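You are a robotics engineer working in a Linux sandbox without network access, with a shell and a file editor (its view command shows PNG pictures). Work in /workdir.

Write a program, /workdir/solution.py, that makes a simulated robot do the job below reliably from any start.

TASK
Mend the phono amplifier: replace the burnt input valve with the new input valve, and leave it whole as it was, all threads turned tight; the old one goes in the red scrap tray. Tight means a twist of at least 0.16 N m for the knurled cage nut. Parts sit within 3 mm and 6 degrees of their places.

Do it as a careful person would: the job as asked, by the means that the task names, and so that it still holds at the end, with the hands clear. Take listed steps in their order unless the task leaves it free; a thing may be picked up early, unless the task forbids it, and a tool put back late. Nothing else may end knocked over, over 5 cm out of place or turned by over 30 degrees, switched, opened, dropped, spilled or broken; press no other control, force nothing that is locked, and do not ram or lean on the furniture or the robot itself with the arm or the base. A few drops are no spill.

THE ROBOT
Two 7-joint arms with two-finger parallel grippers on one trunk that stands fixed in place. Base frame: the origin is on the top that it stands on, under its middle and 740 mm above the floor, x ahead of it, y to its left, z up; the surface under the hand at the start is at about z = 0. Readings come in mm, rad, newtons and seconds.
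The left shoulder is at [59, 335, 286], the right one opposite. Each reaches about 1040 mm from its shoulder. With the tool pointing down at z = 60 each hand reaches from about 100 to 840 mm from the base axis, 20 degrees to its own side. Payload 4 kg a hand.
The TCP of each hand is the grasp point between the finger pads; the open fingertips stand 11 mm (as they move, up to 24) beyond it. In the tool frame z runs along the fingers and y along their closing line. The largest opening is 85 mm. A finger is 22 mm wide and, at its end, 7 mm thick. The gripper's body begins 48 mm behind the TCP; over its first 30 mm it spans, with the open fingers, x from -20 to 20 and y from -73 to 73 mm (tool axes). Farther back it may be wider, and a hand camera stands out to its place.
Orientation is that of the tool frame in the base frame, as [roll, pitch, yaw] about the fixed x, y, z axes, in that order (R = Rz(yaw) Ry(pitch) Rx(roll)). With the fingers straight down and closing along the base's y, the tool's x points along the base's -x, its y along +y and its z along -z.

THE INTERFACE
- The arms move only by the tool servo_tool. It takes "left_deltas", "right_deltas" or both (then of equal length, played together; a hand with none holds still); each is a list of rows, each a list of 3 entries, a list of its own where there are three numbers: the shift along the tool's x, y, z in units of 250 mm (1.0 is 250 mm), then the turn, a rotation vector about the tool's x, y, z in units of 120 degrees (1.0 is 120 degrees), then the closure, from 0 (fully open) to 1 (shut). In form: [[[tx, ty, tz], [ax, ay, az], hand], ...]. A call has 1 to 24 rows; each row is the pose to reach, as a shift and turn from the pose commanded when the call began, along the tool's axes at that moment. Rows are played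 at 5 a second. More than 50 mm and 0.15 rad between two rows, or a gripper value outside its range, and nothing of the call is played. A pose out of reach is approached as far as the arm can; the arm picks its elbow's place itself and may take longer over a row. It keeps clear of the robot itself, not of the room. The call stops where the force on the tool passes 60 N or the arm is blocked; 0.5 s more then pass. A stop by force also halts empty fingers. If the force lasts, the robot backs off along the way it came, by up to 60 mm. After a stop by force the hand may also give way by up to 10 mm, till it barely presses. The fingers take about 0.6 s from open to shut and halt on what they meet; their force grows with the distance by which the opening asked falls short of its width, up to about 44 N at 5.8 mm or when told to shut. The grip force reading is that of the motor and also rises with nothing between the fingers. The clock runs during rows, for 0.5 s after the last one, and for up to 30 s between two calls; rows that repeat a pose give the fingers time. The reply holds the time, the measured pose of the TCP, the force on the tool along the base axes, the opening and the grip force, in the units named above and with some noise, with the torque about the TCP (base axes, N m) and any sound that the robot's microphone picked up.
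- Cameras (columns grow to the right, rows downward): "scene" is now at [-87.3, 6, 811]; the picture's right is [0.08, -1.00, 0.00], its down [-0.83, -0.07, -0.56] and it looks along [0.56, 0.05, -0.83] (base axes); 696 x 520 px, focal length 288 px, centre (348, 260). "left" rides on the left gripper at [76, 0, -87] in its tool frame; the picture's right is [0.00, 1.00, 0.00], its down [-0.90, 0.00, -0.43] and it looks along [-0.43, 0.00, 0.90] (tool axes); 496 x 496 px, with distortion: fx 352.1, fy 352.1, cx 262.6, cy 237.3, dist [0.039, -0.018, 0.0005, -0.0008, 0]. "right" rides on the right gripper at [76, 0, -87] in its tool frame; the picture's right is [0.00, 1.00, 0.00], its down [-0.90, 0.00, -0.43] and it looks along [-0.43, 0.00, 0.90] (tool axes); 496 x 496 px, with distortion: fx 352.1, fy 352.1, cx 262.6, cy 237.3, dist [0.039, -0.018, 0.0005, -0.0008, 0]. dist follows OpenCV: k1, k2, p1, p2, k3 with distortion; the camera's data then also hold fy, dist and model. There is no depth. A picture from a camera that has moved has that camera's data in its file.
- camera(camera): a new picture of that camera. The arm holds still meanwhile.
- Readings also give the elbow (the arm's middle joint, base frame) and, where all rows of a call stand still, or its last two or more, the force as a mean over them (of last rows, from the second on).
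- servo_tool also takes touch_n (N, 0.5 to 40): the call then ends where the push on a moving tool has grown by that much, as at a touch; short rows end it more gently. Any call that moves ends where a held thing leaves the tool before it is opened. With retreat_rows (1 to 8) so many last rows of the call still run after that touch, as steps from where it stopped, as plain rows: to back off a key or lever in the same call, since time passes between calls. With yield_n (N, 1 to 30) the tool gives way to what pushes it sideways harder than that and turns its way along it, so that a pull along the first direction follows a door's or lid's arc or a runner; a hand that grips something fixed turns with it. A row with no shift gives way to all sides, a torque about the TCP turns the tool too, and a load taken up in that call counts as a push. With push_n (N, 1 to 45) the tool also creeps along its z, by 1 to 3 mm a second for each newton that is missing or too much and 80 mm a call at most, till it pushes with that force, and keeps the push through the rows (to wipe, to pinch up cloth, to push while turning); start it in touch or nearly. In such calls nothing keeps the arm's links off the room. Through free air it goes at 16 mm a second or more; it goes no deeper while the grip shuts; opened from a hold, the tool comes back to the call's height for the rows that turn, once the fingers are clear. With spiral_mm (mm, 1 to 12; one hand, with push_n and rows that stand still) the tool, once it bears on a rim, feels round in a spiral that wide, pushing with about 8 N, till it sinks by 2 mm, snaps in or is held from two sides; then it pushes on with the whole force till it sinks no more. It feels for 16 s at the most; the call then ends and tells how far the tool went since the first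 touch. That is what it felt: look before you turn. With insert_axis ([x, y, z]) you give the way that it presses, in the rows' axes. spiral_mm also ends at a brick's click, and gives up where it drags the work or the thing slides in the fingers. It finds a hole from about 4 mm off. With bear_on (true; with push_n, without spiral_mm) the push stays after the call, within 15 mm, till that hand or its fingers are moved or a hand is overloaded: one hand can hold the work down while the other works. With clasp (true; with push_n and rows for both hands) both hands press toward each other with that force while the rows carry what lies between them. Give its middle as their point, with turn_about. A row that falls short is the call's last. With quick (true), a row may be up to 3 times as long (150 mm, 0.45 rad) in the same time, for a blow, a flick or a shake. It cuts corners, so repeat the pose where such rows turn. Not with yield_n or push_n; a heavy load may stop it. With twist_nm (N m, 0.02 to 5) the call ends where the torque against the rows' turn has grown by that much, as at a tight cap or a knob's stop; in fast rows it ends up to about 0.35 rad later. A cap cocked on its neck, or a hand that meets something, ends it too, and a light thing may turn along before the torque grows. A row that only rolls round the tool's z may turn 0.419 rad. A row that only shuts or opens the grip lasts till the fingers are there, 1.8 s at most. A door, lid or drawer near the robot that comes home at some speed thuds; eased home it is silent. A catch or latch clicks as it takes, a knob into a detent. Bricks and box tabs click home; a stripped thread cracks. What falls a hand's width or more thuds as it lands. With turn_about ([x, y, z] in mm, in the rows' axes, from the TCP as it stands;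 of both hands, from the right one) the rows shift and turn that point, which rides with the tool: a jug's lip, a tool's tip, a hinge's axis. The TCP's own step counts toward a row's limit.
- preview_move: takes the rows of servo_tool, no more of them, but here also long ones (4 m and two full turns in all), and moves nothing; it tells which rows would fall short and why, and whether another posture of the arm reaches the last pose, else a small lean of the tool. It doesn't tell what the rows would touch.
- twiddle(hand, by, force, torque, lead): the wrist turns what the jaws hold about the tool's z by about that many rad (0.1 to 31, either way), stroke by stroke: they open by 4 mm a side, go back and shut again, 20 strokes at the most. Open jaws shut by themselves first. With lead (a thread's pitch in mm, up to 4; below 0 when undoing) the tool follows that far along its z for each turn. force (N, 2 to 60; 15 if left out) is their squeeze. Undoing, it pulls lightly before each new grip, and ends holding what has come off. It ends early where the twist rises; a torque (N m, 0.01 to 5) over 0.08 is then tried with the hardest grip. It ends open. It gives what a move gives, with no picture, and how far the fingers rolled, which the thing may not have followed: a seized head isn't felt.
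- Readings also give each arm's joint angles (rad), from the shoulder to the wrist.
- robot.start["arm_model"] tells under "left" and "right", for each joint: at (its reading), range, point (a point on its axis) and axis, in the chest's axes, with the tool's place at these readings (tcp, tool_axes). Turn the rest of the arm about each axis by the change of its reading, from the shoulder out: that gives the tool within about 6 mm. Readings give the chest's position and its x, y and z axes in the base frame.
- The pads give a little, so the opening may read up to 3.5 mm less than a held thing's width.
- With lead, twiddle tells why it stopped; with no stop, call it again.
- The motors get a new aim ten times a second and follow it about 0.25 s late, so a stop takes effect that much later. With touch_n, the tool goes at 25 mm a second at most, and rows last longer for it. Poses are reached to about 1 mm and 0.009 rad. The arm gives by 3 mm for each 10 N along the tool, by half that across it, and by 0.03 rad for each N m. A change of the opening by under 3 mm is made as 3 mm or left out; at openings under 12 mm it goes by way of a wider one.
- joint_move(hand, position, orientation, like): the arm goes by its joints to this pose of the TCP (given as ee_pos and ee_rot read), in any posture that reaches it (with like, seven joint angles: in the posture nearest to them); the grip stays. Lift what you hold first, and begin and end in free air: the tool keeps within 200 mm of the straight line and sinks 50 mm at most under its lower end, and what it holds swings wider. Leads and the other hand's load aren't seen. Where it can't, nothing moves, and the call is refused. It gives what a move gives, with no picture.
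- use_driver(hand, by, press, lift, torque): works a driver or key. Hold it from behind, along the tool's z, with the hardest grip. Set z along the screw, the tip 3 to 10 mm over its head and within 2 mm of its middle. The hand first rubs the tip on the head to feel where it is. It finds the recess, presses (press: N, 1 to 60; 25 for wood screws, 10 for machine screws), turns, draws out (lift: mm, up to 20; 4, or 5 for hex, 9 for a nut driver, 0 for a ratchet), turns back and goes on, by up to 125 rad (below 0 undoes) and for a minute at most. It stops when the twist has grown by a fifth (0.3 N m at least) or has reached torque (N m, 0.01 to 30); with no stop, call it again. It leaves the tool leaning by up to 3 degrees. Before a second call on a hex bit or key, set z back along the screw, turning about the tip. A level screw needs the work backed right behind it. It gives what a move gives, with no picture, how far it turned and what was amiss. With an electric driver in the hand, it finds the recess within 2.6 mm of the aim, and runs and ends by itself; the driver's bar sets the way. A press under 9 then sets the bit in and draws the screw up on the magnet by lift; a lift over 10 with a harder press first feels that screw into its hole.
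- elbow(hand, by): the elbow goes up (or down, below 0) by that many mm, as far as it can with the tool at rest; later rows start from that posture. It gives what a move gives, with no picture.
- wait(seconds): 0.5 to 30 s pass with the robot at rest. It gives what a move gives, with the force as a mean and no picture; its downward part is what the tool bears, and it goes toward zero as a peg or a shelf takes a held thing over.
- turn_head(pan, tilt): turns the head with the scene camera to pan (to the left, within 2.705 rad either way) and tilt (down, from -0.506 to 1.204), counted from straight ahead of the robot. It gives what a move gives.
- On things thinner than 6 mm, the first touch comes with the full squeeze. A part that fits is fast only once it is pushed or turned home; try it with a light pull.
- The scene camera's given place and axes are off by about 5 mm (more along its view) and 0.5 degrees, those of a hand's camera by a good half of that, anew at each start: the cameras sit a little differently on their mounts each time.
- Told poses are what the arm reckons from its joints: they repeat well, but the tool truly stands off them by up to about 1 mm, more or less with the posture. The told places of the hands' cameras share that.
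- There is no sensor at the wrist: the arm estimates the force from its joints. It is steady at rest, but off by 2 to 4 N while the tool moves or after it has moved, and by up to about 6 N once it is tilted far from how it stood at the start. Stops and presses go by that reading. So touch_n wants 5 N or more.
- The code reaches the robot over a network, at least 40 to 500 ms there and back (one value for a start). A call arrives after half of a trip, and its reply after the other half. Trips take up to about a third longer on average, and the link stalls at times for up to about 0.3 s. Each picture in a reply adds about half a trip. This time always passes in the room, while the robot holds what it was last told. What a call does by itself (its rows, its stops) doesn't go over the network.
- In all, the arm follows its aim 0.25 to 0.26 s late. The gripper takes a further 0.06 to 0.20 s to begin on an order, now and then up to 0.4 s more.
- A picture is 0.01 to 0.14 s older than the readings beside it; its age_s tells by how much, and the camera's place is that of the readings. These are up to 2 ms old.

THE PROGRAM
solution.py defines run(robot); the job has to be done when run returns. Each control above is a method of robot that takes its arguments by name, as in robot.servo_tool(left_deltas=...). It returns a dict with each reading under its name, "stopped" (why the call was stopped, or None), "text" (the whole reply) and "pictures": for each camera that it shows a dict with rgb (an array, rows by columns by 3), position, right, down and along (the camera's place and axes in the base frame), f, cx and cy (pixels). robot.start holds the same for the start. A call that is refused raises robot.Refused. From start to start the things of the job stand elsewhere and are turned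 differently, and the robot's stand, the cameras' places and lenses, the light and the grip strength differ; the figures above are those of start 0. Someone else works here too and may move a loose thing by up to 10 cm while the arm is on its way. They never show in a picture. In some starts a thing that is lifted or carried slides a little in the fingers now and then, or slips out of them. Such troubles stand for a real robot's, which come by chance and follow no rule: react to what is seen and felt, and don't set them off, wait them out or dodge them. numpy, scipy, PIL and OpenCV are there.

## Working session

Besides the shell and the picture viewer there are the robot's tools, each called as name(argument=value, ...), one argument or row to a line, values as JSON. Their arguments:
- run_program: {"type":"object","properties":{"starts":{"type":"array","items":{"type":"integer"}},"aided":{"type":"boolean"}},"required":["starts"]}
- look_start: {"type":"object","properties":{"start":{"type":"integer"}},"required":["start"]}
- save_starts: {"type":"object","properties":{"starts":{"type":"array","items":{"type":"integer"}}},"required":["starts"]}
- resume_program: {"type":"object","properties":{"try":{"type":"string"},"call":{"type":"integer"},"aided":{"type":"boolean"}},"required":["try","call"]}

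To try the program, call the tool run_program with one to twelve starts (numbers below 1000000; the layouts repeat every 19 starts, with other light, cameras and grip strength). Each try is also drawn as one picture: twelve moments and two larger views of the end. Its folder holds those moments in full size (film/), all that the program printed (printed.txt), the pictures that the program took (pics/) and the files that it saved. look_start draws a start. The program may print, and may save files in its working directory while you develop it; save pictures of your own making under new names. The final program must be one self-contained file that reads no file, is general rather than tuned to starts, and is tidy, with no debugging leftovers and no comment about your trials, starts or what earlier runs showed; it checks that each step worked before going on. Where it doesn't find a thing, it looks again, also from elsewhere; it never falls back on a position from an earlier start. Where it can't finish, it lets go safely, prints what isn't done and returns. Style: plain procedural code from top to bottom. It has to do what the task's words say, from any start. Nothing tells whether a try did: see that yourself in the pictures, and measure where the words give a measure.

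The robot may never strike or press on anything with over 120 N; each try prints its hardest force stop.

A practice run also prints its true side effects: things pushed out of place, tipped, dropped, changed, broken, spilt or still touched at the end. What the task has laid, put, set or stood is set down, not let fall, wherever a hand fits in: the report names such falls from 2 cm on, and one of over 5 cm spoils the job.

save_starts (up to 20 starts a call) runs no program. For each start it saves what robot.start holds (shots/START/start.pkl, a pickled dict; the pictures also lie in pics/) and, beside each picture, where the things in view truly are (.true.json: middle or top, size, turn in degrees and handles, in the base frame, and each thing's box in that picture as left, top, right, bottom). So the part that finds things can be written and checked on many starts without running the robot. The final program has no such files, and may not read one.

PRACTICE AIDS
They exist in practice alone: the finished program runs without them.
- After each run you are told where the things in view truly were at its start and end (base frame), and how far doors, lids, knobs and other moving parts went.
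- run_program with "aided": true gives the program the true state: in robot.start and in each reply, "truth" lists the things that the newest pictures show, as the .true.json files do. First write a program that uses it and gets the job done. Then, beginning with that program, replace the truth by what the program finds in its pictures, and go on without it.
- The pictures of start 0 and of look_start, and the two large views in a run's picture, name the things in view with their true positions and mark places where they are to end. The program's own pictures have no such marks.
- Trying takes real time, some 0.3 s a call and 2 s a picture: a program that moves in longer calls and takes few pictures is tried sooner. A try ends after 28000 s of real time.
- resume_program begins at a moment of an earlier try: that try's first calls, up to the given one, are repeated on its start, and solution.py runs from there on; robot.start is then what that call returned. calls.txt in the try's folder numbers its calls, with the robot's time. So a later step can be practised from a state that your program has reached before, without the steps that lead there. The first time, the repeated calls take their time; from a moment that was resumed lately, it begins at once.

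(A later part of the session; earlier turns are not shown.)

```bash
cd /workdir/dev && cat p4_world.py
```

```text
HOVER = 55.0
MAP_CELL = 2.0
# The share of its edges that shows a part to be there; a nut's bright sides mirror the ground and show fewer.
CLEAR, FAINT = 0.5, 0.38


def bodies(without=()):
    """The boxes of everything known to be on the bench."""
    return [shape for name, pose in state["poses"].items() if name not in without
            for shape in placed(pose, SHAPES[kind_of(name)])]


def obstacles(without=()):
    return bodies(without) + state["surroundings"] + TRUNK


def hand_points(width):
    width = round(width)
    if width not in state["skins"]:
        state["skins"][width] = skin(gripper_boxes(width) + CAMERA_AND_WRIST)
    return state["skins"][width]


def load_boxes(hand):
    """The boxes of the part that a hand holds, in its tool frame."""
    held = state["held"]
    return placed(inverse(held["grip"]), SHAPES[kind_of(held["name"])]) if held and hand == state["hand"] else []


def best_option(options, room_of):
    """Of (merit, option) pairs, the option with the most merit plus room; room counts from 0 up to 1."""
    top, chosen = -np.inf, None
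    for merit, option in sorted(options, key=lambda pair: -pair[0]):
        if merit + 1 <= top:
            break
        room = room_of(option)
        if room >= 0 and merit + min(room, 1) > top:
            top, chosen = merit + min(room, 1), option
    return chosen


def clear_way(hand, a, b):
    """The lowest row of places from over a to over b that keeps the hand and its load clear of everything."""
    points, boxes = hand_points(max(reading(hand, "width"), state["asked"][hand])), obstacles()
    if load_boxes(hand):
        points = np.vstack([points, skin(load_boxes(hand))])
    direct, ways = [a] + between(a, b, 30), []
    for height in [0, *np.arange(max(a[2], b[2]), 440, 20)]:
        way = [np.array([*p[:2], max(p[2], within_reach(hand, pose_at(p), height)), *p[3:]]) for p in direct]
        ways.append((min(clearance(apply(pose_at(p), points), boxes) for p in way), way))
        if ways[-1][0] > 30:
            break
    enough = min(30 if len(direct) > 4 else 15, max(room for room, _ in ways) - 2)
    return next(way for room, way in ways if room > enough)


def travel(hand, goal):
    """Goes to a pose: up, across in short swings of the joints, and down."""
    if abs(reading(hand, "joint angles")[2]) > 0.8:
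        high = at_height(tool(hand), within_reach(hand, tool(hand), max(tool(hand)[2, 3], 330)))
        move(hand, high, 30)
        swing(hand, high)
    a, b = ends_of(hand, goal)
    way = clear_way(hand, a, b)
    count = int(max(np.linalg.norm((b - a)[:3]) / 150, abs(b[3] - a[3]) / 1.6, np.linalg.norm((b - a)[4:]) / 0.5)) + 1
    legs = [(move, pose_at(way[0]))] * int(way[0][2] > a[2] + 1)
    legs += [(swing if len(way) > 4 else move, pose_at(way[round(i * (len(way) - 1) / count)])) for i in range(1, count + 1)]
    for go, pose in legs + [(move, goal)]:
        stopped = go(hand, pose)["stopped"]
        if load_boxes(hand):
            check_grip()
        distance, angle = gap(tool(hand), pose)
        if stopped or max(distance / 6, angle / 0.05) > (1 if pose is goal else 4):
            raise Trouble(f"the {hand} hand didn't get where it was sent ({stopped})")


def rest_pose(hand):
    side = 1 if hand == "left" else -1
    return frame(290, 590 * side, 400, np.pi + 0.84 * side) @ FLIP


def retire(hand):
    if gap(tool(hand), rest_pose(hand))[0] > 30:
        travel(hand, rest_pose(hand))


def take_over(hand):
    """Makes a hand the working one and gets the other out of its way."""
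    retire(HANDS[1 - HANDS.index(hand)])
    state["hand"] = hand


def look(camera):
    picture = call("camera", camera=camera)["pictures"][camera]
    if camera == "scene":
        return make_view(camera, picture, 0)
    view = make_view(camera, picture, reading(camera, "width"))
    state["tool"][camera] = view["told"] @ inverse(CAMERA_MOUNT)
    return {**view, "load": placed(tool(camera), load_boxes(camera))}


def viewpoint(hand, target, distance, roll=0.0):
    """A reachable pose that shows a place from about that distance, near a wrist angle; None if there is none."""
    home = bearing_of(hand, frame(*target) @ FLIP) + np.pi
    options = []
    for lean in np.arange(0, 0.8, 0.1):
        for turn in (0, -0.4, 0.4, -0.8, 0.8):
            pose = frame(*target, home, lean) @ frame(yaw=roll + turn) @ frame(76 - 0.27 * distance, 0, distance - 87)
            if ease(hand, pose @ FLIP) > 0.1:
                options.append((min(ease(hand, pose @ FLIP), 0.4) - lean - abs(turn) / 2, pose @ FLIP))
    boxes = obstacles()
    return best_option(options, lambda pose: (clearance(apply(pose, hand_points(85)), boxes) - 15) / 15)


def look_from(hand, target, distance, roll=0.0):
    """A list with one view of the target, or an empty one if the hand can't get there."""
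    pose = viewpoint(hand, target, distance, roll)
    if pose is None:
        return []
    take_over(hand)
    if not state["held"]:
        state["asked"][hand] = FULL_WIDTH
    travel(hand, pose)
    return [look(hand)]


def edges_seen(view, name, pose, boxes):
    edges = outline(name, apply(inverse(pose), camera_pose(view)[:3, 3]))
    return edges[visible(view, apply(pose, edges[:, :3]), boxes, 6.0)]


def measure(views, name, guess, leeway=4.0, height_leeway=0.3, lean_leeway=1e-6):
    """A thing's pose near a guess, and the share of its edges that were found."""
    kind = kind_of(name)
    boxes = bodies(() if kind in ("amp", "socket") else (name,))
    pivot = frame(*apply(guess, (0, 0, -HEIGHT[kind] if kind in SLENDER else 0)))

    def moved(values):
        return pivot @ frame(*values) @ inverse(pivot) @ guess

    items = [(view, edges_seen(view, name, guess, boxes), lambda p, view=view: inverse(camera_pose(view)) @ moved(p))
             for view in views]
    if sum(len(edges) for _, edges, _ in items) < 25:
        return guess, 0.0
    turn_leeway = 1e-6 if kind in ROUND + ("socket",) and tilt_of(guess) != LYING else leeway / 80
    reaches = [r for r in (14, 10, 6, 4) if r <= 2.5 * max(leeway, height_leeway, 60 * lean_leeway)] + [3, 2, 1.5, 1.5]
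    values, quality = fit(items, (leeway, leeway, height_leeway, turn_leeway, lean_leeway, lean_leeway), reaches)
    return moved(values), quality


def place_amp(pose):
    state["poses"]["amp"] = at_height(pose, 0)
    for name in state["seated"]:
        state["poses"][name] = seat(name)


def seat(name):
    return state["poses"]["amp"] @ SEATS[name]


def track_amp(views, leeway=3.0):
    pose, quality = measure(views, "amp", state["poses"]["amp"], leeway)
    if quality > 0.55:
        place_amp(pose)
    return quality > 0.55


def note_board_tint(views):
    tints = [flatten(view, at_height(state["board"], BOARD_TOP), BOARD_HALF, 5, bodies()) for view in views]
    state["board tint"][views[0]["camera"]] = np.median(np.vstack([tint[shown] for tint, shown in tints]), axis=0)


def place_board(pose):
    """Notes the board, turned so that its y axis points to the robot's side, where tall things may stand."""
    state["board"] = at_height(pose, 0) @ frame(yaw=np.pi * (pose[:2, 1] @ pose[:2, 3] > 0))
    state["surroundings"] = placed(state["board"], SURROUNDINGS)


def find_on_board(views, name, cell, least):
    """Searches the whole board for the amplifier or the tray."""
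    yaws = np.radians(np.arange(0, 360 if name == "amp" else 180, 3))
    score, pose = search(views, PATTERNS[name], state["board"], (420, 240), cell, yaws)[0]
    if score < least:
        raise Trouble(f"the {name} isn't to be seen")
    return pose


def overview(pan, tilt):
    """Finds the board, the tray and the amplifier roughly with the head's camera."""
    for hand in HANDS:
        retire(hand)
    call("turn_head", pan=pan, tilt=tilt)
    view, region = look("scene"), frame(450)
    tint, shown = flatten(view, at_height(region, BOARD_TOP), (300, 300), 5)
    state["board tint"]["scene"] = np.median(tint[shown], axis=0)
    score, board = search([view], PATTERNS["board"], region, (450, 600), 5, np.radians(np.arange(0, 180, 1.5)))[0]
    if score < 0.12:
        raise Trouble("the work board isn't to be seen")
    place_board(board)
    note_board_tint([view])
    state["poses"]["tray"] = find_on_board([view], "tray", 4, 0.4)
    place_amp(find_on_board([view], "amp", 4, 0.4))


def calibrate(hand):
    """Works out how a hand's camera truly sits, from views of the closed amplifier from several sides."""
    centre = apply(state["poses"]["amp"], (0, 15, 110))
    views = look_from(hand, centre, 290)
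    if not views:
        return
    note_board_tint(views)
    place_amp(find_on_board(views, "amp", 3, 0.4))
    for stop in (None, (-60, -1.9), (-75, 0.0), (75, 0.0), (60, 1.9)):
        views += look_from(hand, apply(state["poses"]["amp"], (stop[0], 10, 120)), 200, stop[1]) if stop else []
        for reaches in ((16, 12, 8, 5, 3), (3, 2, 1.5, 1.5)):
            amp, mount, items = state["poses"]["amp"], state["mount"][hand], []
            for view in views:
                for name in ["amp", "cage"] + NUTS:
                    def pose_of(p, view=view, name=name):
                        play_on_studs = frame(p[9], p[10]) if name == "cage" else EYE
                        return (inverse(view["told"] @ mount @ frame(*p[:6])) @ amp @ frame(p[6], p[7], 0, p[8])
                                @ SEATS.get(name, EYE) @ play_on_studs)
                    items.append((view, edges_seen(view, name, state["poses"][name], bodies()), pose_of))
            values, quality = fit(items, (3, 3, 4, 0.005, 0.005, 0.005, 8, 8, 0.06, 0.5, 0.5), reaches)
            state["mount"][hand] = mount @ frame(*values[:6])
            place_amp(amp @ frame(values[6], values[7], 0, values[8]))
    if quality < 0.6:
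        state["mount"][hand] = EYE
        raise Trouble(f"the {hand} camera's views of the amplifier don't agree")
    if len(views) > 2:
        state["hands"].append(hand)


def hands_by_preference():
    if state["held"]:
        return [state["hand"]]
    return sorted(state["hands"], key=lambda hand: hand != state["hand"])


def view_of(target, distance, roll=0.0):
    for hand in hands_by_preference():
        views = look_from(hand, target, distance, roll)
        if views:
            return views
    return []


def survey(roll=0.0):
    """Looks the whole board over from above and notes what stands where; returns the views."""
    targets = [apply(state["board"], (u, -25, BOARD_TOP)) for u in (-260, -85, 85, 260)]
    if np.linalg.norm(targets[0] - tool(state["hand"])[:3, 3]) > np.linalg.norm(targets[-1] - tool(state["hand"])[:3, 3]):
        targets.reverse()
    views = [view for target in targets for view in view_of(target, 380, roll)]
    if not views:
        raise Trouble("no hand can look at the board")
    if not track_amp(views):
        place_amp(find_on_board(views, "amp", 3, 0.4))
        if not track_amp(views, 8.0):
            raise Trouble("the amplifier's outline isn't clear")
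    score, tray = search(views, PATTERNS["tray"], state["board"], (420, 240), 3, np.radians(np.arange(0, 180, 3)))[0]
    if score > 0.7:
        state["poses"]["tray"] = at_height(measure(views, "tray", tray)[0], 0)
    place_board(measure(views, "board", measure(views, "board", state["board"], 15.0)[0])[0])
    if "bare" not in state:
        blocks = search(views, PATTERNS["block"], state["board"], BOARD_HALF, 1.5, [0.0], bodies(), 8)
        state["poses"].update({f"{i} block": pose for i, (score, pose) in enumerate(blocks) if score > 0.55})
    bare = False
    for view in views:
        tint, shown = flatten(view, at_height(state["board"], BOARD_TOP), BOARD_HALF, MAP_CELL, bodies())
        bare = bare | (shown & (sum(shade(view, tint, colour) for colour in ("grey", "green", "red")) < 0.45))
    state["bare"] = bare
    return views


def note_bare(name):
    """Notes that the board is free where a loose part is being taken from."""
    y, x = np.indices(state["bare"].shape).reshape(2, -1) * MAP_CELL
    cells = apply(state["board"], np.column_stack([x - BOARD_HALF[0], y - BOARD_HALF[1], np.full(x.size, BOARD_TOP)]))
    pose = state["poses"][name]
    state["bare"] |= hidden(cells, raised(pose, 5000)[:3, 3], placed(pose, SHAPES[kind_of(name)]), 15.0).reshape(
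        state["bare"].shape)


def ground_under(point):
    """The height of the surface at a place."""
    for pose, half, height in ((state["poses"]["tray"], (62, 42), TRAY_FLOOR),
                               (state["poses"]["amp"] @ frame(y=28), (105, 75), CHASSIS_TOP),
                               (state["board"], np.add(BOARD_HALF, 4), BOARD_TOP)):
        if np.all(np.abs(apply(inverse(pose), point[:3])[:2]) < half):
            return height
    return 0.0


def grounds_near(point, reach):
    return {ground_under(point[:3] + [dx, dy, 0]) for dx in (-reach, 0, reach) for dy in (-reach, 0, reach)}


def unrolled(view, middle, radius):
    """The picture's tint redrawn on the near side of a cylinder round the x axis of middle, in columns of 0.5 mm."""
    eye = apply(inverse(middle), camera_pose(view)[:3, 3])
    x, angle = np.meshgrid(np.arange(-90, 91) / 2, np.arctan2(eye[1], eye[2]) + np.linspace(-0.9, 0.9, 25))
    points = np.column_stack([x.ravel(), radius * np.sin(angle.ravel()), radius * np.cos(angle.ravel())])
    pixels = to_pixels(view, apply(inverse(camera_pose(view)) @ middle, points))
    return sample(view["tint"], pixels.reshape(*x.shape, 2))


def align_valve(views, middle):
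    """Centres a frame on a lying valve by its two pale discs, x toward its pins; None if it is no such valve."""
    light = np.vstack([unrolled(view, middle, 9.15)[..., 2] for view in views])
    ridges = np.clip(light - (np.roll(light, 3, 1) + np.roll(light, -3, 1)) / 2, -0.15, 0.15).mean(axis=0)
    pairs = ridges[47:87] + ridges[94:134]
    middle, lead = middle @ frame((pairs.argmax() - 19.5) / 2), 0.0
    for view in views:
        # The dome's end is grey and full of cross lines, while the pins make stripes along the axis.
        tint = unrolled(view, middle, 6.0)
        along, across = (np.clip(np.abs(cv2.Sobel(tint[..., 2], -1, dx, 1 - dx)) / 0.6, 0, 1) for dx in (1, 0))
        for weight, cue, near, far in ((1.7, along, 10, 18), (0.9, shade(view, tint, "grey"), 13, 20),
                                       (1.4, along - across, 22, 30)):
            lead += weight * (cue - cue[:, ::-1])[:, 90 - 2 * far:90 - 2 * near].mean() / len(views)
    if pairs.max() < 0.05 or abs(lead) < 0.25:
        return None
    return middle @ frame(yaw=np.pi * (lead < 0)) @ frame(-0.8)


def middle_of(name, pose):
    return apply(pose, (0, 0, -HEIGHT[kind_of(name)] / 2))


def is_apart(name, pose):
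    """Whether a part's middle, at this pose, lies outside all other known things."""
    return clearance(middle_of(name, pose)[None], bodies((name,))) > 3


def best_match(views, name, guesses, least=None):
    """The pose that fits a part's edges best, from several guesses of which the first is favoured; None if none fits."""
    matches = [(None, least or (FAINT if kind_of(name) == "nut" else CLEAR))]
    for guess in guesses:
        pose, quality = measure(views, name, measure(views, name, guess, 4.5)[0], 1.5)
        if is_apart(name, pose):
            matches.append((pose, quality + 0.04 * (guess is guesses[0])))
    return max(matches, key=lambda match: match[1])[0]


def around(kind, pose):
    """Guesses near a pose; for a nut also with its other face foremost."""
    poses = [pose] + [pose @ frame(z=-HEIGHT[kind], roll=np.pi)] * (kind == "nut")
    return [frame(x, y) @ guess for x, y in ((0, 0), (6, 0), (-6, 0), (0, 6), (0, -6)) for guess in poses]


def match_lying(views, name, centre, reach):
    """The pose of a round part that lies near a place; None if there is none."""
    kind, boxes, matches = kind_of(name), bodies((name,)), []
    for ground in grounds_near(centre, reach):
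        layers = lying_pattern(name, ground)
        _, rough = search(views, layers, frame(*centre[:2]), (reach + 38, reach + 38), 1.0,
                          np.radians(np.arange(0, 360, 5)), boxes)[0]
        score, middle = search(views, layers, rough, (44, 24), 0.5, np.radians(np.arange(-6, 7, 1.5)), boxes)[0]
        if name == "new valve":
            middle = align_valve(views, at_height(middle, layers[0][0]))
        if score > 0.55 and middle is not None and ground_under(middle[:3, 3]) == ground:
            matches.append((score, at_height(middle, ground) @ resting(kind, LYING)))
    matches = [match for match in matches if is_apart(name, match[1])]
    return max(matches, key=lambda match: match[0], default=(0, None))[1]


def match_standing(views, name, centre, heading):
    """The pose of a part that stands near a place, a nut perhaps on its rim; None if there is none."""
    kind, guesses = kind_of(name), []
    reach = 40 + SHAPES[kind][0][1][0]
    yaws = np.zeros(1) if kind in ROUND else np.radians(np.arange(-90, 90, 2))
    for ground in grounds_near(centre, 20):
        _, pose = search(views, top_pattern(kind, ground), frame(*centre[:2], 0, heading), (reach, reach), 1.5, yaws,
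                         bodies((name,)))[0]
        if ground_under(pose[:3, 3]) == ground:
            guesses += around(kind, at_height(pose, ground) @ resting(kind))
            guesses += [at_height(pose, ground) @ frame(yaw=turn) @ resting(kind, LYING)
                        for turn in np.arange(0, 2 * np.pi, 0.25) if kind == "nut"]
    return best_match(views, name, guesses)


def match_seated(views, name):
    """The pose of a part that sits on its seat, perhaps too high or leaning; None if it doesn't."""
    matches = []
    for height, height_leeway, lean in [(0, 2, 0), (3, 2, 0), (6, 2, 0)] + [(1, 0.5, 0.04)] * (kind_of(name) in SLENDER):
        pose, quality = measure(views, name, raised(seat(name), height), 0.6, height_leeway, lean + 1e-6)
        matches.append((quality - 0.02 * abs(pose - seat(name))[2, 3] - 2 * lean, quality, pose))
    _, quality, pose = max(matches, key=lambda match: match[0])
    return pose if quality > CLEAR else None


def likely_places(views, name, may_stand):
    """Up to three places on the board, beside it or on the chassis that look like a part, the likeliest first."""
    kind, yaws, found, places = kind_of(name), np.radians(np.arange(0, 180, 6)), [], []
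    for ground in (BOARD_TOP, CHASSIS_TOP):
        patterns = [(top_pattern(kind, ground), yaws[:1] if kind in ROUND else yaws)] * may_stand
        for layers, turns in patterns + [(lying_pattern(name, ground), yaws)] * (kind in SLENDER):
            for score, pose in search(views, layers, state["board"], (430, 230), 2, turns, bodies(), 10):
                free = clearance(at_height(pose, ground + 8)[None, :3, 3], bodies()) > 2
                if score > 0.2 and free and (ground == BOARD_TOP or ground_under(pose[:3, 3]) == ground):
                    found.append((score - 0.2 * (ground == CHASSIS_TOP), at_height(pose, layers[0][0])[:3, 3]))
    for _, place in sorted(found, key=lambda pair: -pair[0]):
        if all(np.linalg.norm((place - other)[:2]) > 25 for other in places):
            places.append(place)
    return places[:3]


def close_views(place, roll):
    """Views of a place from several sides, until two of them show it unhidden."""
    views, ring = [], circle(*place, 8.0)[:, :3]
    for turn in (-0.9, 0.9, -2.0, 2.0):
        if sum(visible(view, ring, bodies()).mean() > 0.7 for view in views) < 2:
            views += view_of(place, 210, roll + turn)
    return views


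def perches():
    """Poses in which a nut may come to rest up high: on a can, on the cage, or leaning on a stud."""
    steps = range(-16, 17, 8)
    tops = [state["poses"]["amp"] @ frame(can + x, 76 + y, 92.6) for can in (-70, 70) for x in steps for y in steps]
    if "cage" in state["poses"]:
        tops += [state["poses"]["cage"] @ frame(x, y) for x in range(-96, 97, 8) for y in range(-24, 25, 8)]
    leaning = [seat(nut) @ frame(yaw=turn) @ frame(-8, 0, -2.5, pitch=-0.85) @ frame(z=HEIGHT["nut"] / 2)
               for nut in NUTS for turn in np.arange(16) * np.pi / 8]
    return [top @ resting("nut", tilt) for top in tops for tilt in (0, UPSIDE_DOWN)] + leaning


def find_part(name):
    """Searches the bench for a part that isn't where it was, from other sides too if need be."""
    kind, last = kind_of(name), state["lost"][name]
    heading = 0.0 if last is None or tilt_of(last) else unframe(last)[3]
    was_on_amp = last is not None and np.linalg.norm((last - seat(name))[:2, 3]) < 40
    for roll in (0.0, 1.2, -1.2):
        views, pose = survey(roll), None
        if was_on_amp and match_seated(view_of(seat(name)[:3, 3], 170, roll), name) is not None:
            state["seated"].add(name)
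            return seat(name)
        if kind == "nut":
            pose = best_match(views, name, perches(), 0.6)
        for place in likely_places(views, name, last is not None):
            if pose is None:
                views = close_views(place, roll)
                pose = match_standing(views, name, place, heading) if views and last is not None else None
            if pose is None and views and kind in SLENDER:
                pose = match_lying(views, name, place, 25)
        if pose is not None:
            return pose
    return None


def locate(name):
    """Searches for a part if it is lost; tells whether its place is known."""
    pose = find_part(name) if name in state["lost"] else None
    if pose is not None:
        state["poses"][name] = pose
        del state["lost"][name]
    return name not in state["lost"]


def lose(name, pose, reason):
    """Notes that a part has to be searched for, and where it was last."""
    state["lost"][name] = pose
    state["seated"].discard(name)
    state["poses"].pop(name, None)
    state["spots"].pop(name, None)
    raise Trouble(f"the {name} {reason}")


def spot_part(views, name, reach=10.0):
    """Checks and refines a part's pose in views from close by."""
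    known = state["poses"][name]
    if tilt_of(known) and kind_of(name) in SLENDER:
        pose = match_lying(views, name, middle_of(name, known), reach)
    elif name in state["seated"] and track_amp(views):
        pose = match_seated(views, name)
    else:
        pose = best_match(views, name, around(kind_of(name), known))
    if pose is None:
        lose(name, known, "isn't where it was")
    state["poses"][name] = pose


def is_holding(hand, name):
    sizes = (WIDTH["nut"], HEIGHT["nut"]) if kind_of(name) == "nut" else (WIDTH[kind_of(name)],)
    return min(abs(reading(hand, "width") - size) for size in sizes) < 3.5 and reading(hand, "gripper_force") > 8


def held_pose():
    return tool(state["hand"]) @ inverse(state["held"]["grip"])


def check_grip():
    name, pose = state["held"]["name"], held_pose()
    if not is_holding(state["hand"], name):
        state["held"] = None
        lose(name, pose, "has left the fingers")


def check_load():
    """Measures how the held part sits in the fingers; returns the view."""
    hand, held = state["hand"], state["held"]
    view, kind, pads = look(hand), kind_of(held["name"]), frame(z=15)
    check_grip()
    to_camera, fits = inverse(camera_pose(view)) @ tool(hand) @ pads, [(CLEAR - 0.1, held["grip"])]
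    slides = [frame(x, 0, z, pitch=tip) for x in (-5, 0, 5) for z in (-8, 0, 6, 12) for tip in (-0.15, 0, 0.15)]
    for slide in [None] + slides:
        part = (EYE if slide is None else slide) @ inverse(pads) @ inverse(held["grip"])
        edges = edges_seen({**view, "load": []}, held["name"], tool(hand) @ pads @ part, [])
        travel_leeway, tip_leeway, reaches = (1, 0.005, (4, 3)) if slide is None else (2, 0.04, (8, 6, 4, 3))
        spread = (travel_leeway, 0.3, travel_leeway, 1e-6 if kind in ROUND else 0.01, tip_leeway, 0.004)
        values, quality = fit([(view, edges, lambda p: to_camera @ frame(*p) @ part)], spread, reaches + (2, 1.5, 1.5))
        distance, angle = gap(pads @ frame(*values) @ part, inverse(held["grip"]))
        fits.append((quality - 0.05 * (slide is not None) - 0.006 * distance - 0.8 * angle,
                     inverse(pads @ frame(*values) @ part)))
        if slide is None and quality > 0.65:
            break
    held["grip"] = max(fits, key=lambda match: match[0])[1]
    return view


def reach_merit(hand, pose):
    return min(ease(hand, pose), ease(hand, pose @ frame(z=-HOVER)))


def room_at(pose, width, boxes):
    """The least room round the hand on the last stretch to a pose."""
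    return min(clearance(apply(pose @ frame(z=-back), hand_points(width)), boxes) for back in (0, 25, HOVER))


def opening_for(name, pose, others):
    """The widest useful opening that leaves room round the fingers at a pose, and that room."""
    options = []
    for extra in (16, 10, 6):
        width = WIDTH[kind_of(name)] + extra
        options.append((width, room_at(pose, width, others)))
        if options[-1][1] > 3:
            break
    return max(options, key=lambda option: option[1] + option[0] / 10)


def in_sight(name, pose):
    """Whether the hand's camera has a free view of a part's top from this tool pose."""
    top = raised(state["poses"][name], 5)[None, :3, 3]
    return not hidden(top, (pose @ CAMERA_MOUNT)[:3, 3], bodies((name,)), 2.0)[0]


def choose_grip(name, grips, onward=lambda hand, grip: 1.0, least_room=-3.0):
    """The hand and grip that suit a part's place best, and its next place by the onward merit; None if none does."""
    pose, others, options = state["poses"][name], obstacles((name,)), []
    if kind_of(name) == "nut" and ground_under(pose[:3, 3]) == 0:
        others = others + [box(state["board"], (-360, 360), (-160, 160), (0, BOARD_TOP))]
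    for hand in state["hands"]:
        for grip in grips:
            merit = reach_merit(hand, pose @ grip)
            merit = min(merit, onward(hand, grip)) if merit > 0 else merit
            if merit > 0:
                sight = 0.5 * in_sight(name, pose @ grip) + in_sight(name, pose @ grip @ frame(z=-HOVER))
                misses = sum(np.all(np.less(gap(pose @ grip, other), (12, 0.2))) for other in state["shunned"])
                options.append((merit + sight - misses + 0.4 * (hand == state["hand"]), (hand, grip)))
    return best_option(options, lambda option: (opening_for(name, pose @ option[1], others)[1] - least_room) / 12)


def choose_spot(name, hand, grip, rest, fetches):
    """A bare place on the board for a part, from which one of the (hand, grip) pairs can fetch it again.

    Returns the part's pose there, or None; rest is its pose over the ground."""
    kind = kind_of(name)
    if (rest @ grip)[2, 2] > -0.45 or apply(rest @ grip, hand_points(WIDTH[kind] + 16))[:, 2].min() < -2:
        return None
    body = skin(placed(rest, SHAPES[kind]))
    saved = [shape for other, spot in state["spots"].items() if other != name for shape in spot["body"]]
    fetching = [shape for other, spot in state["spots"].items() if other != name for shape in spot["hand"]]
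    present, things = obstacles((name,)), bodies((name,)) + saved
    column = np.vstack([body * [1, 1, 0] + [0, 0, height] for height in (8, HEIGHT["cage"], 110)])
    grid = np.array([(u, v) for u in range(-340, 341, 20) for v in range(-140, 141, 14)], float)
    free, options = ndimage.distance_transform_edt(np.pad(state["bare"][1:-1, 1:-1], 1)) * MAP_CELL, []
    for yaw in np.arange(0, 2 * np.pi, np.pi / (6 if kind in ROUND and not tilt_of(rest) else 12)):
        cells = np.round((grid[:, None] + apply(frame(yaw=yaw), body)[:, :2] + BOARD_HALF) / MAP_CELL).astype(int)
        cells = np.clip(cells, 0, np.array(free.shape[::-1]) - 1)
        margins = free[cells[..., 1], cells[..., 0]].min(axis=1)
        for (u, v), margin in zip(grid[margins > 8], margins[margins > 8]):
            pose = state["board"] @ frame(u, v, BOARD_TOP, yaw) @ rest
            merit = reach_merit(hand, pose @ grip)
            if merit > 0.05 and all(gap(pose, other)[0] > 40 for other in state["shunned"]):
                next_hand, next_grip = max(fetches, key=lambda fetch: ease(fetch[0], pose @ fetch[1]))
                merit = min(merit, reach_merit(next_hand, pose @ next_grip), 0.8)
                if merit > 0.05:
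                    options.append((merit + min(margin, 30) / 60 - gap(pose, seat(name))[0] / 500,
                                    (pose, pose @ next_grip)))

    def room_of(option):
        level = option[0] @ inverse(rest)
        room = min(clearance(apply(level, column), things), clearance(apply(level, body), things + fetching)) - 8
        for T, boxes in ((option[0] @ grip, present), (option[1], present + saved)):
            if room >= 0:
                room = min(room, room_at(T, WIDTH[kind] + 16, boxes) - 6)
        return room / 5

    choice = best_option(options, room_of)
    if choice is None:
        return None
    state["spots"][name] = {"body": placed(choice[0], SHAPES[kind]),
                            "hand": placed(choice[1], gripper_boxes(WIDTH[kind] + 16) + CAMERA_AND_WRIST)}
    return choice[0]


def set_places_aside():
    """Keeps room on the board for the large parts before the small ones are put down."""
    for name in ("cage", "bar", "shield"):
        if name in state["seated"] and name not in state["spots"]:
            choice = choose_grip(name, top_grips(name)[::12 if name == "shield" else 1], least_room=-50)
            if choice:
                choose_spot(name, *choice, resting(name), [choice])
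```

```bash
cd /workdir/dev && cat p5_job.py
```

```text
def descend(hand, goal, beyond=0.0):
    """Goes down to a pose, slowly at the end, until it touches; returns how far above the pose it ended."""
    a, b = ends_of(hand, goal)
    over, near, under = (b + [0, 0, dz, 0, 0, 0] for dz in (a[2] - b[2], min(9.0, a[2] - b[2]), -beyond))
    follow(hand, between(a, over, 5) + between(over, near, 20) + between(near, under, 1.6), touch_n=6)
    return tool(hand)[2, 3] - goal[2, 3]


def ease_aside(name, hand, goal):
    """With a finger on something next to a low part, nudges the part away from that; returns the pose reached."""
    others, width = obstacles((name,)), WIDTH[kind_of(name)] + 3
    lead = room_at(goal @ frame(y=9), width, others) - room_at(goal @ frame(y=-9), width, others)
    if abs(lead) < 2:
        return goal
    shift(hand, (0, 0, 2))
    set_jaws(hand, width)
    for step in np.sign(lead) * np.array([2, 5, 8, 11]):
        move(hand, at_height(goal @ frame(y=step), tool(hand)[2, 3] + 2), 2)
        if descend(hand, goal @ frame(y=step)) < 3:
            break
    return goal @ frame(y=step)


def grasp(name, hand, grip):
    """Takes hold of a part where it is seen to be; returns the grip that came of it."""
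    take_over(hand)
    state["asked"][hand], _ = opening_for(name, state["poses"][name] @ grip, obstacles((name,)))
    planned = state["poses"][name]
    travel(hand, planned @ grip @ frame(z=-HOVER))
    spot_part([look(hand)], name)
    pose = state["poses"][name]
    if gap(pose, planned)[0] > 12 or gap(pose, planned)[1] > 0.3:
        raise Trouble(f"the {name} has moved")
    goal = pose @ grip
    a, over = ends_of(hand, goal @ frame(z=10 - HOVER))
    follow(hand, between(a, over, 20) + between(over, np.append(goal[:3, 3], over[3:]), 20), touch_n=9)
    low = name not in state["seated"] and (tilt_of(pose) or kind_of(name) == "nut")
    if low and 4 < tool(hand)[2, 3] - goal[2, 3] < 28:
        goal = ease_aside(name, hand, goal)
    if name not in state["seated"] and in_sight(name, tool(hand)):
        spot_part([look(hand)], name)
    in_hand = inverse(tool(hand)) @ (pose if tilt_of(pose) else state["poses"][name])
    if gap(tool(hand), goal)[0] > 4 or gap(state["poses"][name], pose)[0] > (12 if tilt_of(pose) else 5):
        state["shunned"].append(goal)
        raise Trouble(f"the fingers didn't get round the {name}")
    set_jaws(hand, 0)
    if not is_holding(hand, name):
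        lose(name, state["poses"][name], "isn't between the fingers")
    return inverse(frame(in_hand[0, 3], 0, in_hand[2, 3]) @ frame(*-inverse(grip)[:3, 3]) @ inverse(grip))


def stroke(hand, turn, **options):
    """Grips the nut, turns it (anticlockwise above 0), lets go and turns back, following the thread."""
    count = int(abs(turn) / 0.41) + 1
    rolls = [frame(yaw=-turn * i / count) for i in range(count + 1)]
    shut, opened = WIDTH["nut"] - 6.5, WIDTH["nut"] + 9
    steps = rolls + [rolls[-1]] + rolls[-2::-1] + [frame(z=-turn * PITCH / (2 * np.pi))]
    return play(hand, steps, [shut] * (count + 1) + [opened] * (count + 2), **options)


def nut_grip(name, hand, roll):
    """The grip on a seated nut that leaves the wrist at this angle."""
    heading = bearing_of(hand, seat(name) @ FLIP) + np.pi + roll
    return frame(z=GRIP_HEIGHT["nut"], yaw=heading - unframe(seat(name))[3]) @ FLIP


def amp_hand(name):
    """The hand that reaches a part's seat best."""
    return max(state["hands"], key=lambda hand: 0.3 * (hand == state["hand"]) + max(
        reach_merit(hand, seat(name) @ grip) for grip in top_grips(kind_of(name))))


def unscrew(name, hand):
    """Turns the gripped nut until it comes off its thread, and draws it gently off the stud."""
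    while state["turns"][name] > 2.9 * STROKE:
        state["turns"][name] -= STROKE
        if stroke(hand, STROKE)["stopped"]:
            raise Trouble(f"the {name} doesn't turn")
    if state["turns"][name]:
        state["turns"][name] = 0.0
        if not any("come off" in call("twiddle", hand=hand, by=-20, lead=-PITCH, force=30)["text"] for _ in range(2)):
            raise Trouble(f"the {name} doesn't come off")
        state["asked"][hand] = 0
    if shift(hand, (0, 0, 7), 1.5, touch_n=10)["stopped"] and is_holding(hand, name):
        state["turns"][name] = STROKE
        raise Trouble(f"the {name} is still on its thread")


def pick(name, choice):
    """Takes a part up with the chosen hand and grip, the first bit slowly."""
    if choice is None:
        raise Trouble(f"no hand can get at the {name}")
    hand, grip = choice[0], grasp(name, *choice)
    if name in state["seated"] and kind_of(name) == "nut":
        unscrew(name, hand)
    a, b = ends_of(hand, raised(tool(hand), 15 if name in state["seated"] and kind_of(name) != "nut" else 5))
    if name not in state["seated"]:
        note_bare(name)
    state["held"] = {"name": name, "grip": grip}
    state["seated"].discard(name)
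    state["poses"].pop(name)
    state["spots"].pop(name, None)
    follow(hand, between(a, b, 2.5) + between(b, b + [0, 0, 20, 0, 0, 0], 10))
    check_load()


def pick_from_above(name, onward=lambda hand, grip: 1.0):
    if name in state["seated"] and kind_of(name) == "nut":
        pick(name, (amp_hand(name), nut_grip(name, amp_hand(name), -STROKE / 2)))
    else:
        pick(name, choose_grip(name, top_grips(kind_of(name)), onward))


def straight_grips(kind):
    """Grips on a lying part that leave the camera a steep view of it."""
    return [side_grip(kind, heading, lean) for heading in (np.pi, 0) for lean in (0, 0.3, 0.55)]


def slanted_grips(kind, tilt):
    """Grips on a fallen part that still lean little enough when it is a quarter turn nearer to upright."""
    if tilt == UPSIDE_DOWN:
        return [side_grip(kind, heading, 0.9, tilt) for heading in np.arange(12) * np.pi / 6]
    return [side_grip(kind, np.pi, lean) for lean in (0.8, 0.9)]


def grip_on_fallen(name):
    """A grip that can stand a part up or, where there is no room for that, one that can bring it into the open."""
    kind, tilt = kind_of(name), tilt_of(state["poses"][name])
    choice = choose_grip(name, slanted_grips(kind, tilt), least_room=3) if tilt else None
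    if kind != "nut":
        return choice or choose_grip(name, straight_grips(kind), lambda _, grip: max(-grip[2, 0], 0.3) - abs(grip[2, 2]) / 2)
    for lean, offset, room in ((0, 0, 2), (0, 6, 1), (0.3, 7, -1)):
        choice = choice or choose_grip(name, [side_grip(kind, heading, side * lean, tilt, side * offset) for side in (-1, 1)
                                              for heading in np.arange(24) * np.pi / 12], least_room=room)
    return choice


def release(pose):
    """Lets go of the held part, notes where it is left and backs the hand off."""
    hand, name = state["hand"], state["held"]["name"]
    set_jaws(hand, opening_for(name, tool(hand), obstacles())[0])
    state["held"], state["poses"][name] = None, pose
    move(hand, tool(hand) @ frame(z=-HOVER), 15)


def set_down(pose, leeway=4.0):
    """Carries the held part to a pose on a level surface and leaves it there."""
    hand, held = state["hand"], state["held"]
    travel(hand, raised(pose @ held["grip"], 25))
    view = check_load()
    if ground_under(pose[:3, 3]) == TRAY_FLOOR and measure([view], "tray", state["poses"]["tray"])[1] < 0.4:
        raise Trouble("the tray isn't where it was")
    short = descend(hand, pose @ held["grip"], 8)
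    check_grip()
    if short > leeway:
        state["shunned"].append(pose)
        raise Trouble(f"the {held['name']} didn't come down on its place")
    shift(hand, (0, 0, 1.0))
    release(pose)


def fetches_after(name, tilt):
    """Lists of (hand, grip) pairs to take the held part up again from a tilt, the best list first."""
    kind, grip = kind_of(name), state["held"]["grip"]
    if tilt:
        return [[(hand, other) for hand in state["hands"]]
                for other in (slanted_grips(kind, tilt)[0], side_grip(kind, np.pi, 0, tilt))]
    if kind == "valve" or (kind in ROUND and grip[2, 2] > -0.98):
        return [[(amp_hand(name), other) for other in top_grips(kind)[::6]]]
    return [[(state["hand"], grip)]]


def put_aside():
    """Puts the held part on the board, as nearly upright as its grip allows, where it can be taken again."""
    hand, name, grip = state["hand"], state["held"]["name"], state["held"]["grip"]
    kind = kind_of(name)
    if grip[2, 2] < -0.45:
        set_places_aside()
    for tilt in TILTS[kind]:
        rest = resting(kind, tilt) @ frame(yaw=-np.arctan2(-grip[1, 2], -grip[0, 2]) if tilt else 0)
        settle = inverse(rest) @ resting(kind, tilt_of(rest))
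        for fetches in fetches_after(name, tilt_of(rest)):
            pose = choose_spot(name, hand, grip, rest, [(other, settle @ next_grip) for other, next_grip in fetches])
            if pose is not None:
                set_down(pose)
                state["poses"][name] = pose @ settle
                spot_part([look(hand)], name)
                return
    raise Trouble(f"there is no room for the {name}")


def is_ready(name):
    """Whether a part stands so that it can be taken from above."""
    if tilt_of(state["poses"][name]):
        return False
    return kind_of(name) != "nut" or name in state["seated"] or bool(choose_grip(name, top_grips("nut"), least_room=0))


def stand_up(name):
    """Sees to it that a part stands ready, turning it over on the board as often as that takes."""
    for _ in range(6):
        if state["held"]:
            put_aside()
        if is_ready(name):
            return
        pick(name, grip_on_fallen(name))
    raise Trouble(f"the {name} can't be stood up")


def remove(name):
    """Takes a part off the amplifier, or from where it fell, and puts it on a place of its own."""
    if not state["held"] and (name in state["seated"] or name not in state["spots"]):
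        if is_ready(name):
            pick_from_above(name)
        else:
            pick(name, grip_on_fallen(name))
    if state["held"]:
        put_aside()


def clear_off(name):
    """Takes a nut off the amplifier; one that has fallen on the chassis waits until the cage is out of the way."""
    lowest = seat("cage")[2, 3] if "cage" in state["seated"] else CHASSIS_TOP
    if state["held"] or (name in state["poses"] and middle_of(name, state["poses"][name])[2] > lowest):
        remove(name)


def in_tray(name):
    return name in state["poses"] and ground_under(middle_of(name, state["poses"][name])) == TRAY_FLOOR


def scrap(name):
    """Lays a valve in the tray, leaning as far as the grip allows so that it settles on its side."""
    if in_tray(name):
        return
    if not state["held"]:
        pick(name, choose_grip(name, (straight_grips if tilt_of(state["poses"][name]) else top_grips)("valve")))
    hand, grip, options = state["hand"], state["held"]["grip"], []
    for yaw in np.arange(0, 2 * np.pi, np.pi / 12):
        for lean, height in ((np.pi / 2, 10.3), (0.75, 4.1), (0.55, 3.1)):
            for spin in np.arctan2(grip[0, 1], grip[1, 1]) + np.array([0, np.pi]):
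                level = at_height(state["poses"]["tray"], TRAY_FLOOR) @ frame(yaw=yaw)
                pose = level @ frame(-26, 0, height, pitch=lean) @ frame(z=HEIGHT["valve"], yaw=spin)
                if (pose @ grip)[2, 2] < -0.6 and reach_merit(hand, pose @ grip) > 0:
                    options.append((reach_merit(hand, pose @ grip) + lean + 0.2 * abs(np.cos(yaw)), (pose, level)))
    choice = best_option(options, lambda o: (clearance(apply(o[0] @ grip, hand_points(36)), obstacles()) - 3) / 8)
    if choice is None:
        raise Trouble("the tray is out of reach")
    set_down(choice[0], 9.0)
    state["poses"][name] = choice[1] @ frame(yaw=np.pi) @ resting("valve", LYING)
    spot_part(view_of(at_height(choice[1], TRAY_FLOOR)[:3, 3], 190), name, 40.0)
    if not in_tray(name):
        raise Trouble(f"the {name} isn't in the tray")


def seatings(name, hand, grip):
    """(merit, turn) for the ways in which a part so held goes on its seat; best is the way it sat."""
    kind = kind_of(name)
    headings = [place_of(nut_grip(name, hand, STROKE / 2))[3]] if kind == "nut" else [0, np.pi]
    turns = [wrap(heading - place_of(grip)[3]) for heading in headings]
    turns = [turn if kind in ROUND else np.pi * round(turn / np.pi) for turn in turns]
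    return [(reach_merit(hand, seat(name) @ frame(yaw=turn) @ grip)
             * (1 if abs(turn) < 0.1 or kind in ("nut", "valve") else 0.05), turn) for turn in turns]


def line_up(name, heights):
    """Brings the held part over its seat, looking at both from each height; returns the tool's pose for the seat."""
    hand, held = state["hand"], state["held"]
    turn = frame(yaw=max(seatings(name, hand, held["grip"]))[1])
    travel(hand, raised(seat(name) @ turn @ held["grip"], heights[0]))
    for height in heights:
        if height != heights[0] and descend(hand, raised(seat(name) @ turn @ held["grip"], height)) > 3:
            raise Trouble(f"the {name} met something on the way to its seat")
        view = check_load()
        if not track_amp([view], 1.5) and height == heights[0]:
            raise Trouble("the amplifier isn't where it was")
        if kind_of(name) == "valve" and height == heights[0]:
            pose, quality = measure([view], "socket", state["poses"]["amp"], 1.5)
            if quality < CLEAR:
                raise Trouble("the socket isn't free")
            place_amp(pose)
    return seat(name) @ turn @ held["grip"]


def push_until_snap(hand, home, forces):
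    """Pushes straight down, harder each time, toward the height at which the work would be home."""
    for force in forces:
        if not state["snapped"]:
            a, b = ends_of(hand, at_height(tool(hand), home - 0.3 * force - 2))
            push = force - max(reading(hand, "force")[2] - 3, 0)
            follow(hand, between(a, b, 1.2), touch_n=float(np.clip(push, 8, 40)))


def plug_in(name, goal):
    """Pushes the held valve into its socket, trying a little to each side if its pins bear on the rim."""
    hand = state["hand"]
    for x, y in ((0, 0), (-1.5, 0), (1.5, 0), (0, -1.2), (0, 1.2)):
        if x or y:
            shift(hand, (0, 0, 16), 5)
            descend(hand, goal @ frame(x, y))
        push_until_snap(hand, goal[2, 3], (20, 32, 44)[:1 + state["attempt"]])
        if state["snapped"]:
            return
    raise Trouble(f"the {name} doesn't snap in")


def press_down(name):
    """Presses a part home with the fingertips, as it would slide between the pads."""
    hand, top = state["hand"], tool(state["hand"]).copy()
    top[:3, 3] = seat(name)[:3, 3] - tip_reach(10) * top[:3, 2]
    set_jaws(hand, 10)
    descend(hand, top, 3)
    for force in (20, 32, 45):
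        if not state["snapped"]:
            play(hand, [EYE] * 7, push_n=force)
    move(hand, raised(top, 40), 10)
    set_jaws(hand, WIDTH[kind_of(name)] + 16)


def screw_on(name):
    """Starts the held nut on its stud, runs it down and turns it tight."""
    hand = state["hand"]
    stroke(hand, -STROKE, push_n=6)
    state["held"], state["turns"][name] = None, STROKE
    state["seated"].add(name)
    track_amp([look(hand)], 1.5)
    move(hand, raised(seat(name) @ nut_grip(name, hand, STROKE / 2), (THREAD - STROKE) * PITCH / (2 * np.pi)))
    while state["turns"][name] < THREAD - 2 * STROKE:
        if stroke(hand, -STROKE, twist_nm=0.3)["stopped"]:
            break
        state["turns"][name] += STROKE
    for _ in range(5):
        text = call("twiddle", hand=hand, by=20, lead=PITCH, force=15, torque=0.24)["text"]
        if "rose to the torque" in text:
            state["asked"][hand] = WIDTH["nut"] + 12
            move(hand, raised(tool(hand), HOVER), 15)
            return
    raise Trouble(f"the {name} doesn't get tight")


def refit(name):
    kind = kind_of(name)
    if not state["held"] or state["held"]["grip"][2, 2] > -0.9 or state["attempt"] % 2 == 0:
        stand_up(name)
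        pick_from_above(name, lambda hand, grip: max(seatings(name, hand, grip))[0])
    hand = state["hand"]
    goal = line_up(name, APPROACH[kind])
    state["snapped"] = False
    short = descend(hand, goal, 3)
    for width in (2.5, 4):
        if short > FIRST_TOUCH[kind]:
            play(hand, [EYE] * 2, push_n=8, spiral_mm=width)
            short = tool(hand)[2, 3] - goal[2, 3]
    check_grip()
    if short > FIRST_TOUCH[kind] + 2:
        raise Trouble(f"the {name} doesn't go down on its seat")
    if kind == "valve":
        plug_in(name, goal)
    if kind == "nut":
        screw_on(name)
    else:
        state["seated"].add(name)
        release(seat(name))
    if kind == "shield" and not state["snapped"]:
        press_down(name)
        if not state["snapped"]:
            raise Trouble(f"the {name} doesn't snap on")
    spot_part([look(hand)], name)
    height = state["poses"][name][2, 3] - seat(name)[2, 3]
    if height > 2.5 or (kind in ("cage", "bar") and state["attempt"] < 2 and (height + short) / 2 > 0.9):
        raise Trouble(f"the {name} sits too high")


def get_bearings():
    """Finds the board, the amplifier and the tray, and sets both hands' cameras by the amplifier."""
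    overview(*((0.0, 1.0), (0.3, 0.9), (-0.3, 0.9), (0.0, 0.8))[state["attempt"] % 4])
    distance = {hand: gap(frame(*SHOULDER[hand]), state["poses"]["tray"])[0] for hand in HANDS}
    for hand in sorted(HANDS, key=lambda hand: -abs(distance[hand] - 520)):
        if hand not in state["hands"]:
            calibrate(hand)
    if not state["hands"]:
        raise Trouble("no hand can get at the amplifier")


def recover(name):
    """Gets the working hand clear and has a fresh look at the bench."""
    hand = state["hand"]
    if not state["held"]:
        set_jaws(hand, min(max(reading(hand, "width") + 10 * (reading(hand, "gripper_force") > 8), 15), FULL_WIDTH))
    if tool(hand)[2, 3] < 200:
        shift(hand, (0, 0, 40), 8)
    if state["held"]:
        check_load()
    if name not in state["lost"]:
        survey()


def let_go():
    """Leaves whatever is still held on the bench and takes both hands out of the way."""
    def lower_and_open():
        descend(state["hand"], at_height(tool(state["hand"]), 30))
        release(held_pose())

    for action in (put_aside, put_aside, lower_and_open, lambda: retire("left"), lambda: retire("right")):
        try:
            if state["held"] or action not in (put_aside, lower_and_open):
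                action()
        except (Trouble, state["robot"].Refused) as trouble:
            print(trouble)


def run(robot):
    state.clear()
    state.update({"robot": robot, "reading": {}, "tool": {}, "asked": {hand: FULL_WIDTH for hand in HANDS},
                  "mount": {camera: EYE for camera in HANDS + ("scene",)}, "board tint": {}, "skins": {},
                  "hands": [], "hand": "left", "held": None, "snapped": False, "attempt": 0,
                  "surroundings": [box(EYE, (-900, 1200), (-900, 900), (0, 300))],
                  "poses": {}, "spots": {}, "shunned": [], "lost": {"new valve": None},
                  "seated": set(SEATS) - {"new valve"}, "turns": {nut: THREAD for nut in NUTS}})
    note_readings(robot.start)
    steps = [("find", None, "amplifier"), ("stand up", stand_up, "new valve")]
    steps += [("undo", clear_off, name) for name in NUTS] + [("put aside", remove, name) for name in COVERS]
    steps += [("clear away", clear_off, name) for name in NUTS] + [("scrap", scrap, "burnt valve")]
    steps += [("fit", refit, name) for name in ["new valve"] + (NUTS + COVERS)[::-1]]
    while steps and state["attempt"] < 8:
        _, action, name = steps[0]
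        try:
            if action is None:
                get_bearings()
            else:
                if state["attempt"]:
                    recover(name)
                if not locate(name) and action is not clear_off:
                    raise Trouble(f"the {name} isn't to be seen")
                action(name)
            steps, state["attempt"] = steps[1:], 0
        except (Trouble, robot.Refused) as trouble:
            print(f"Trying again: {trouble}")
            state["attempt"] += 1
    let_go()
    print("Not done: " + ", ".join(f"{verb} the {name}" for verb, _, name in steps) if steps else "The job is done.")
```

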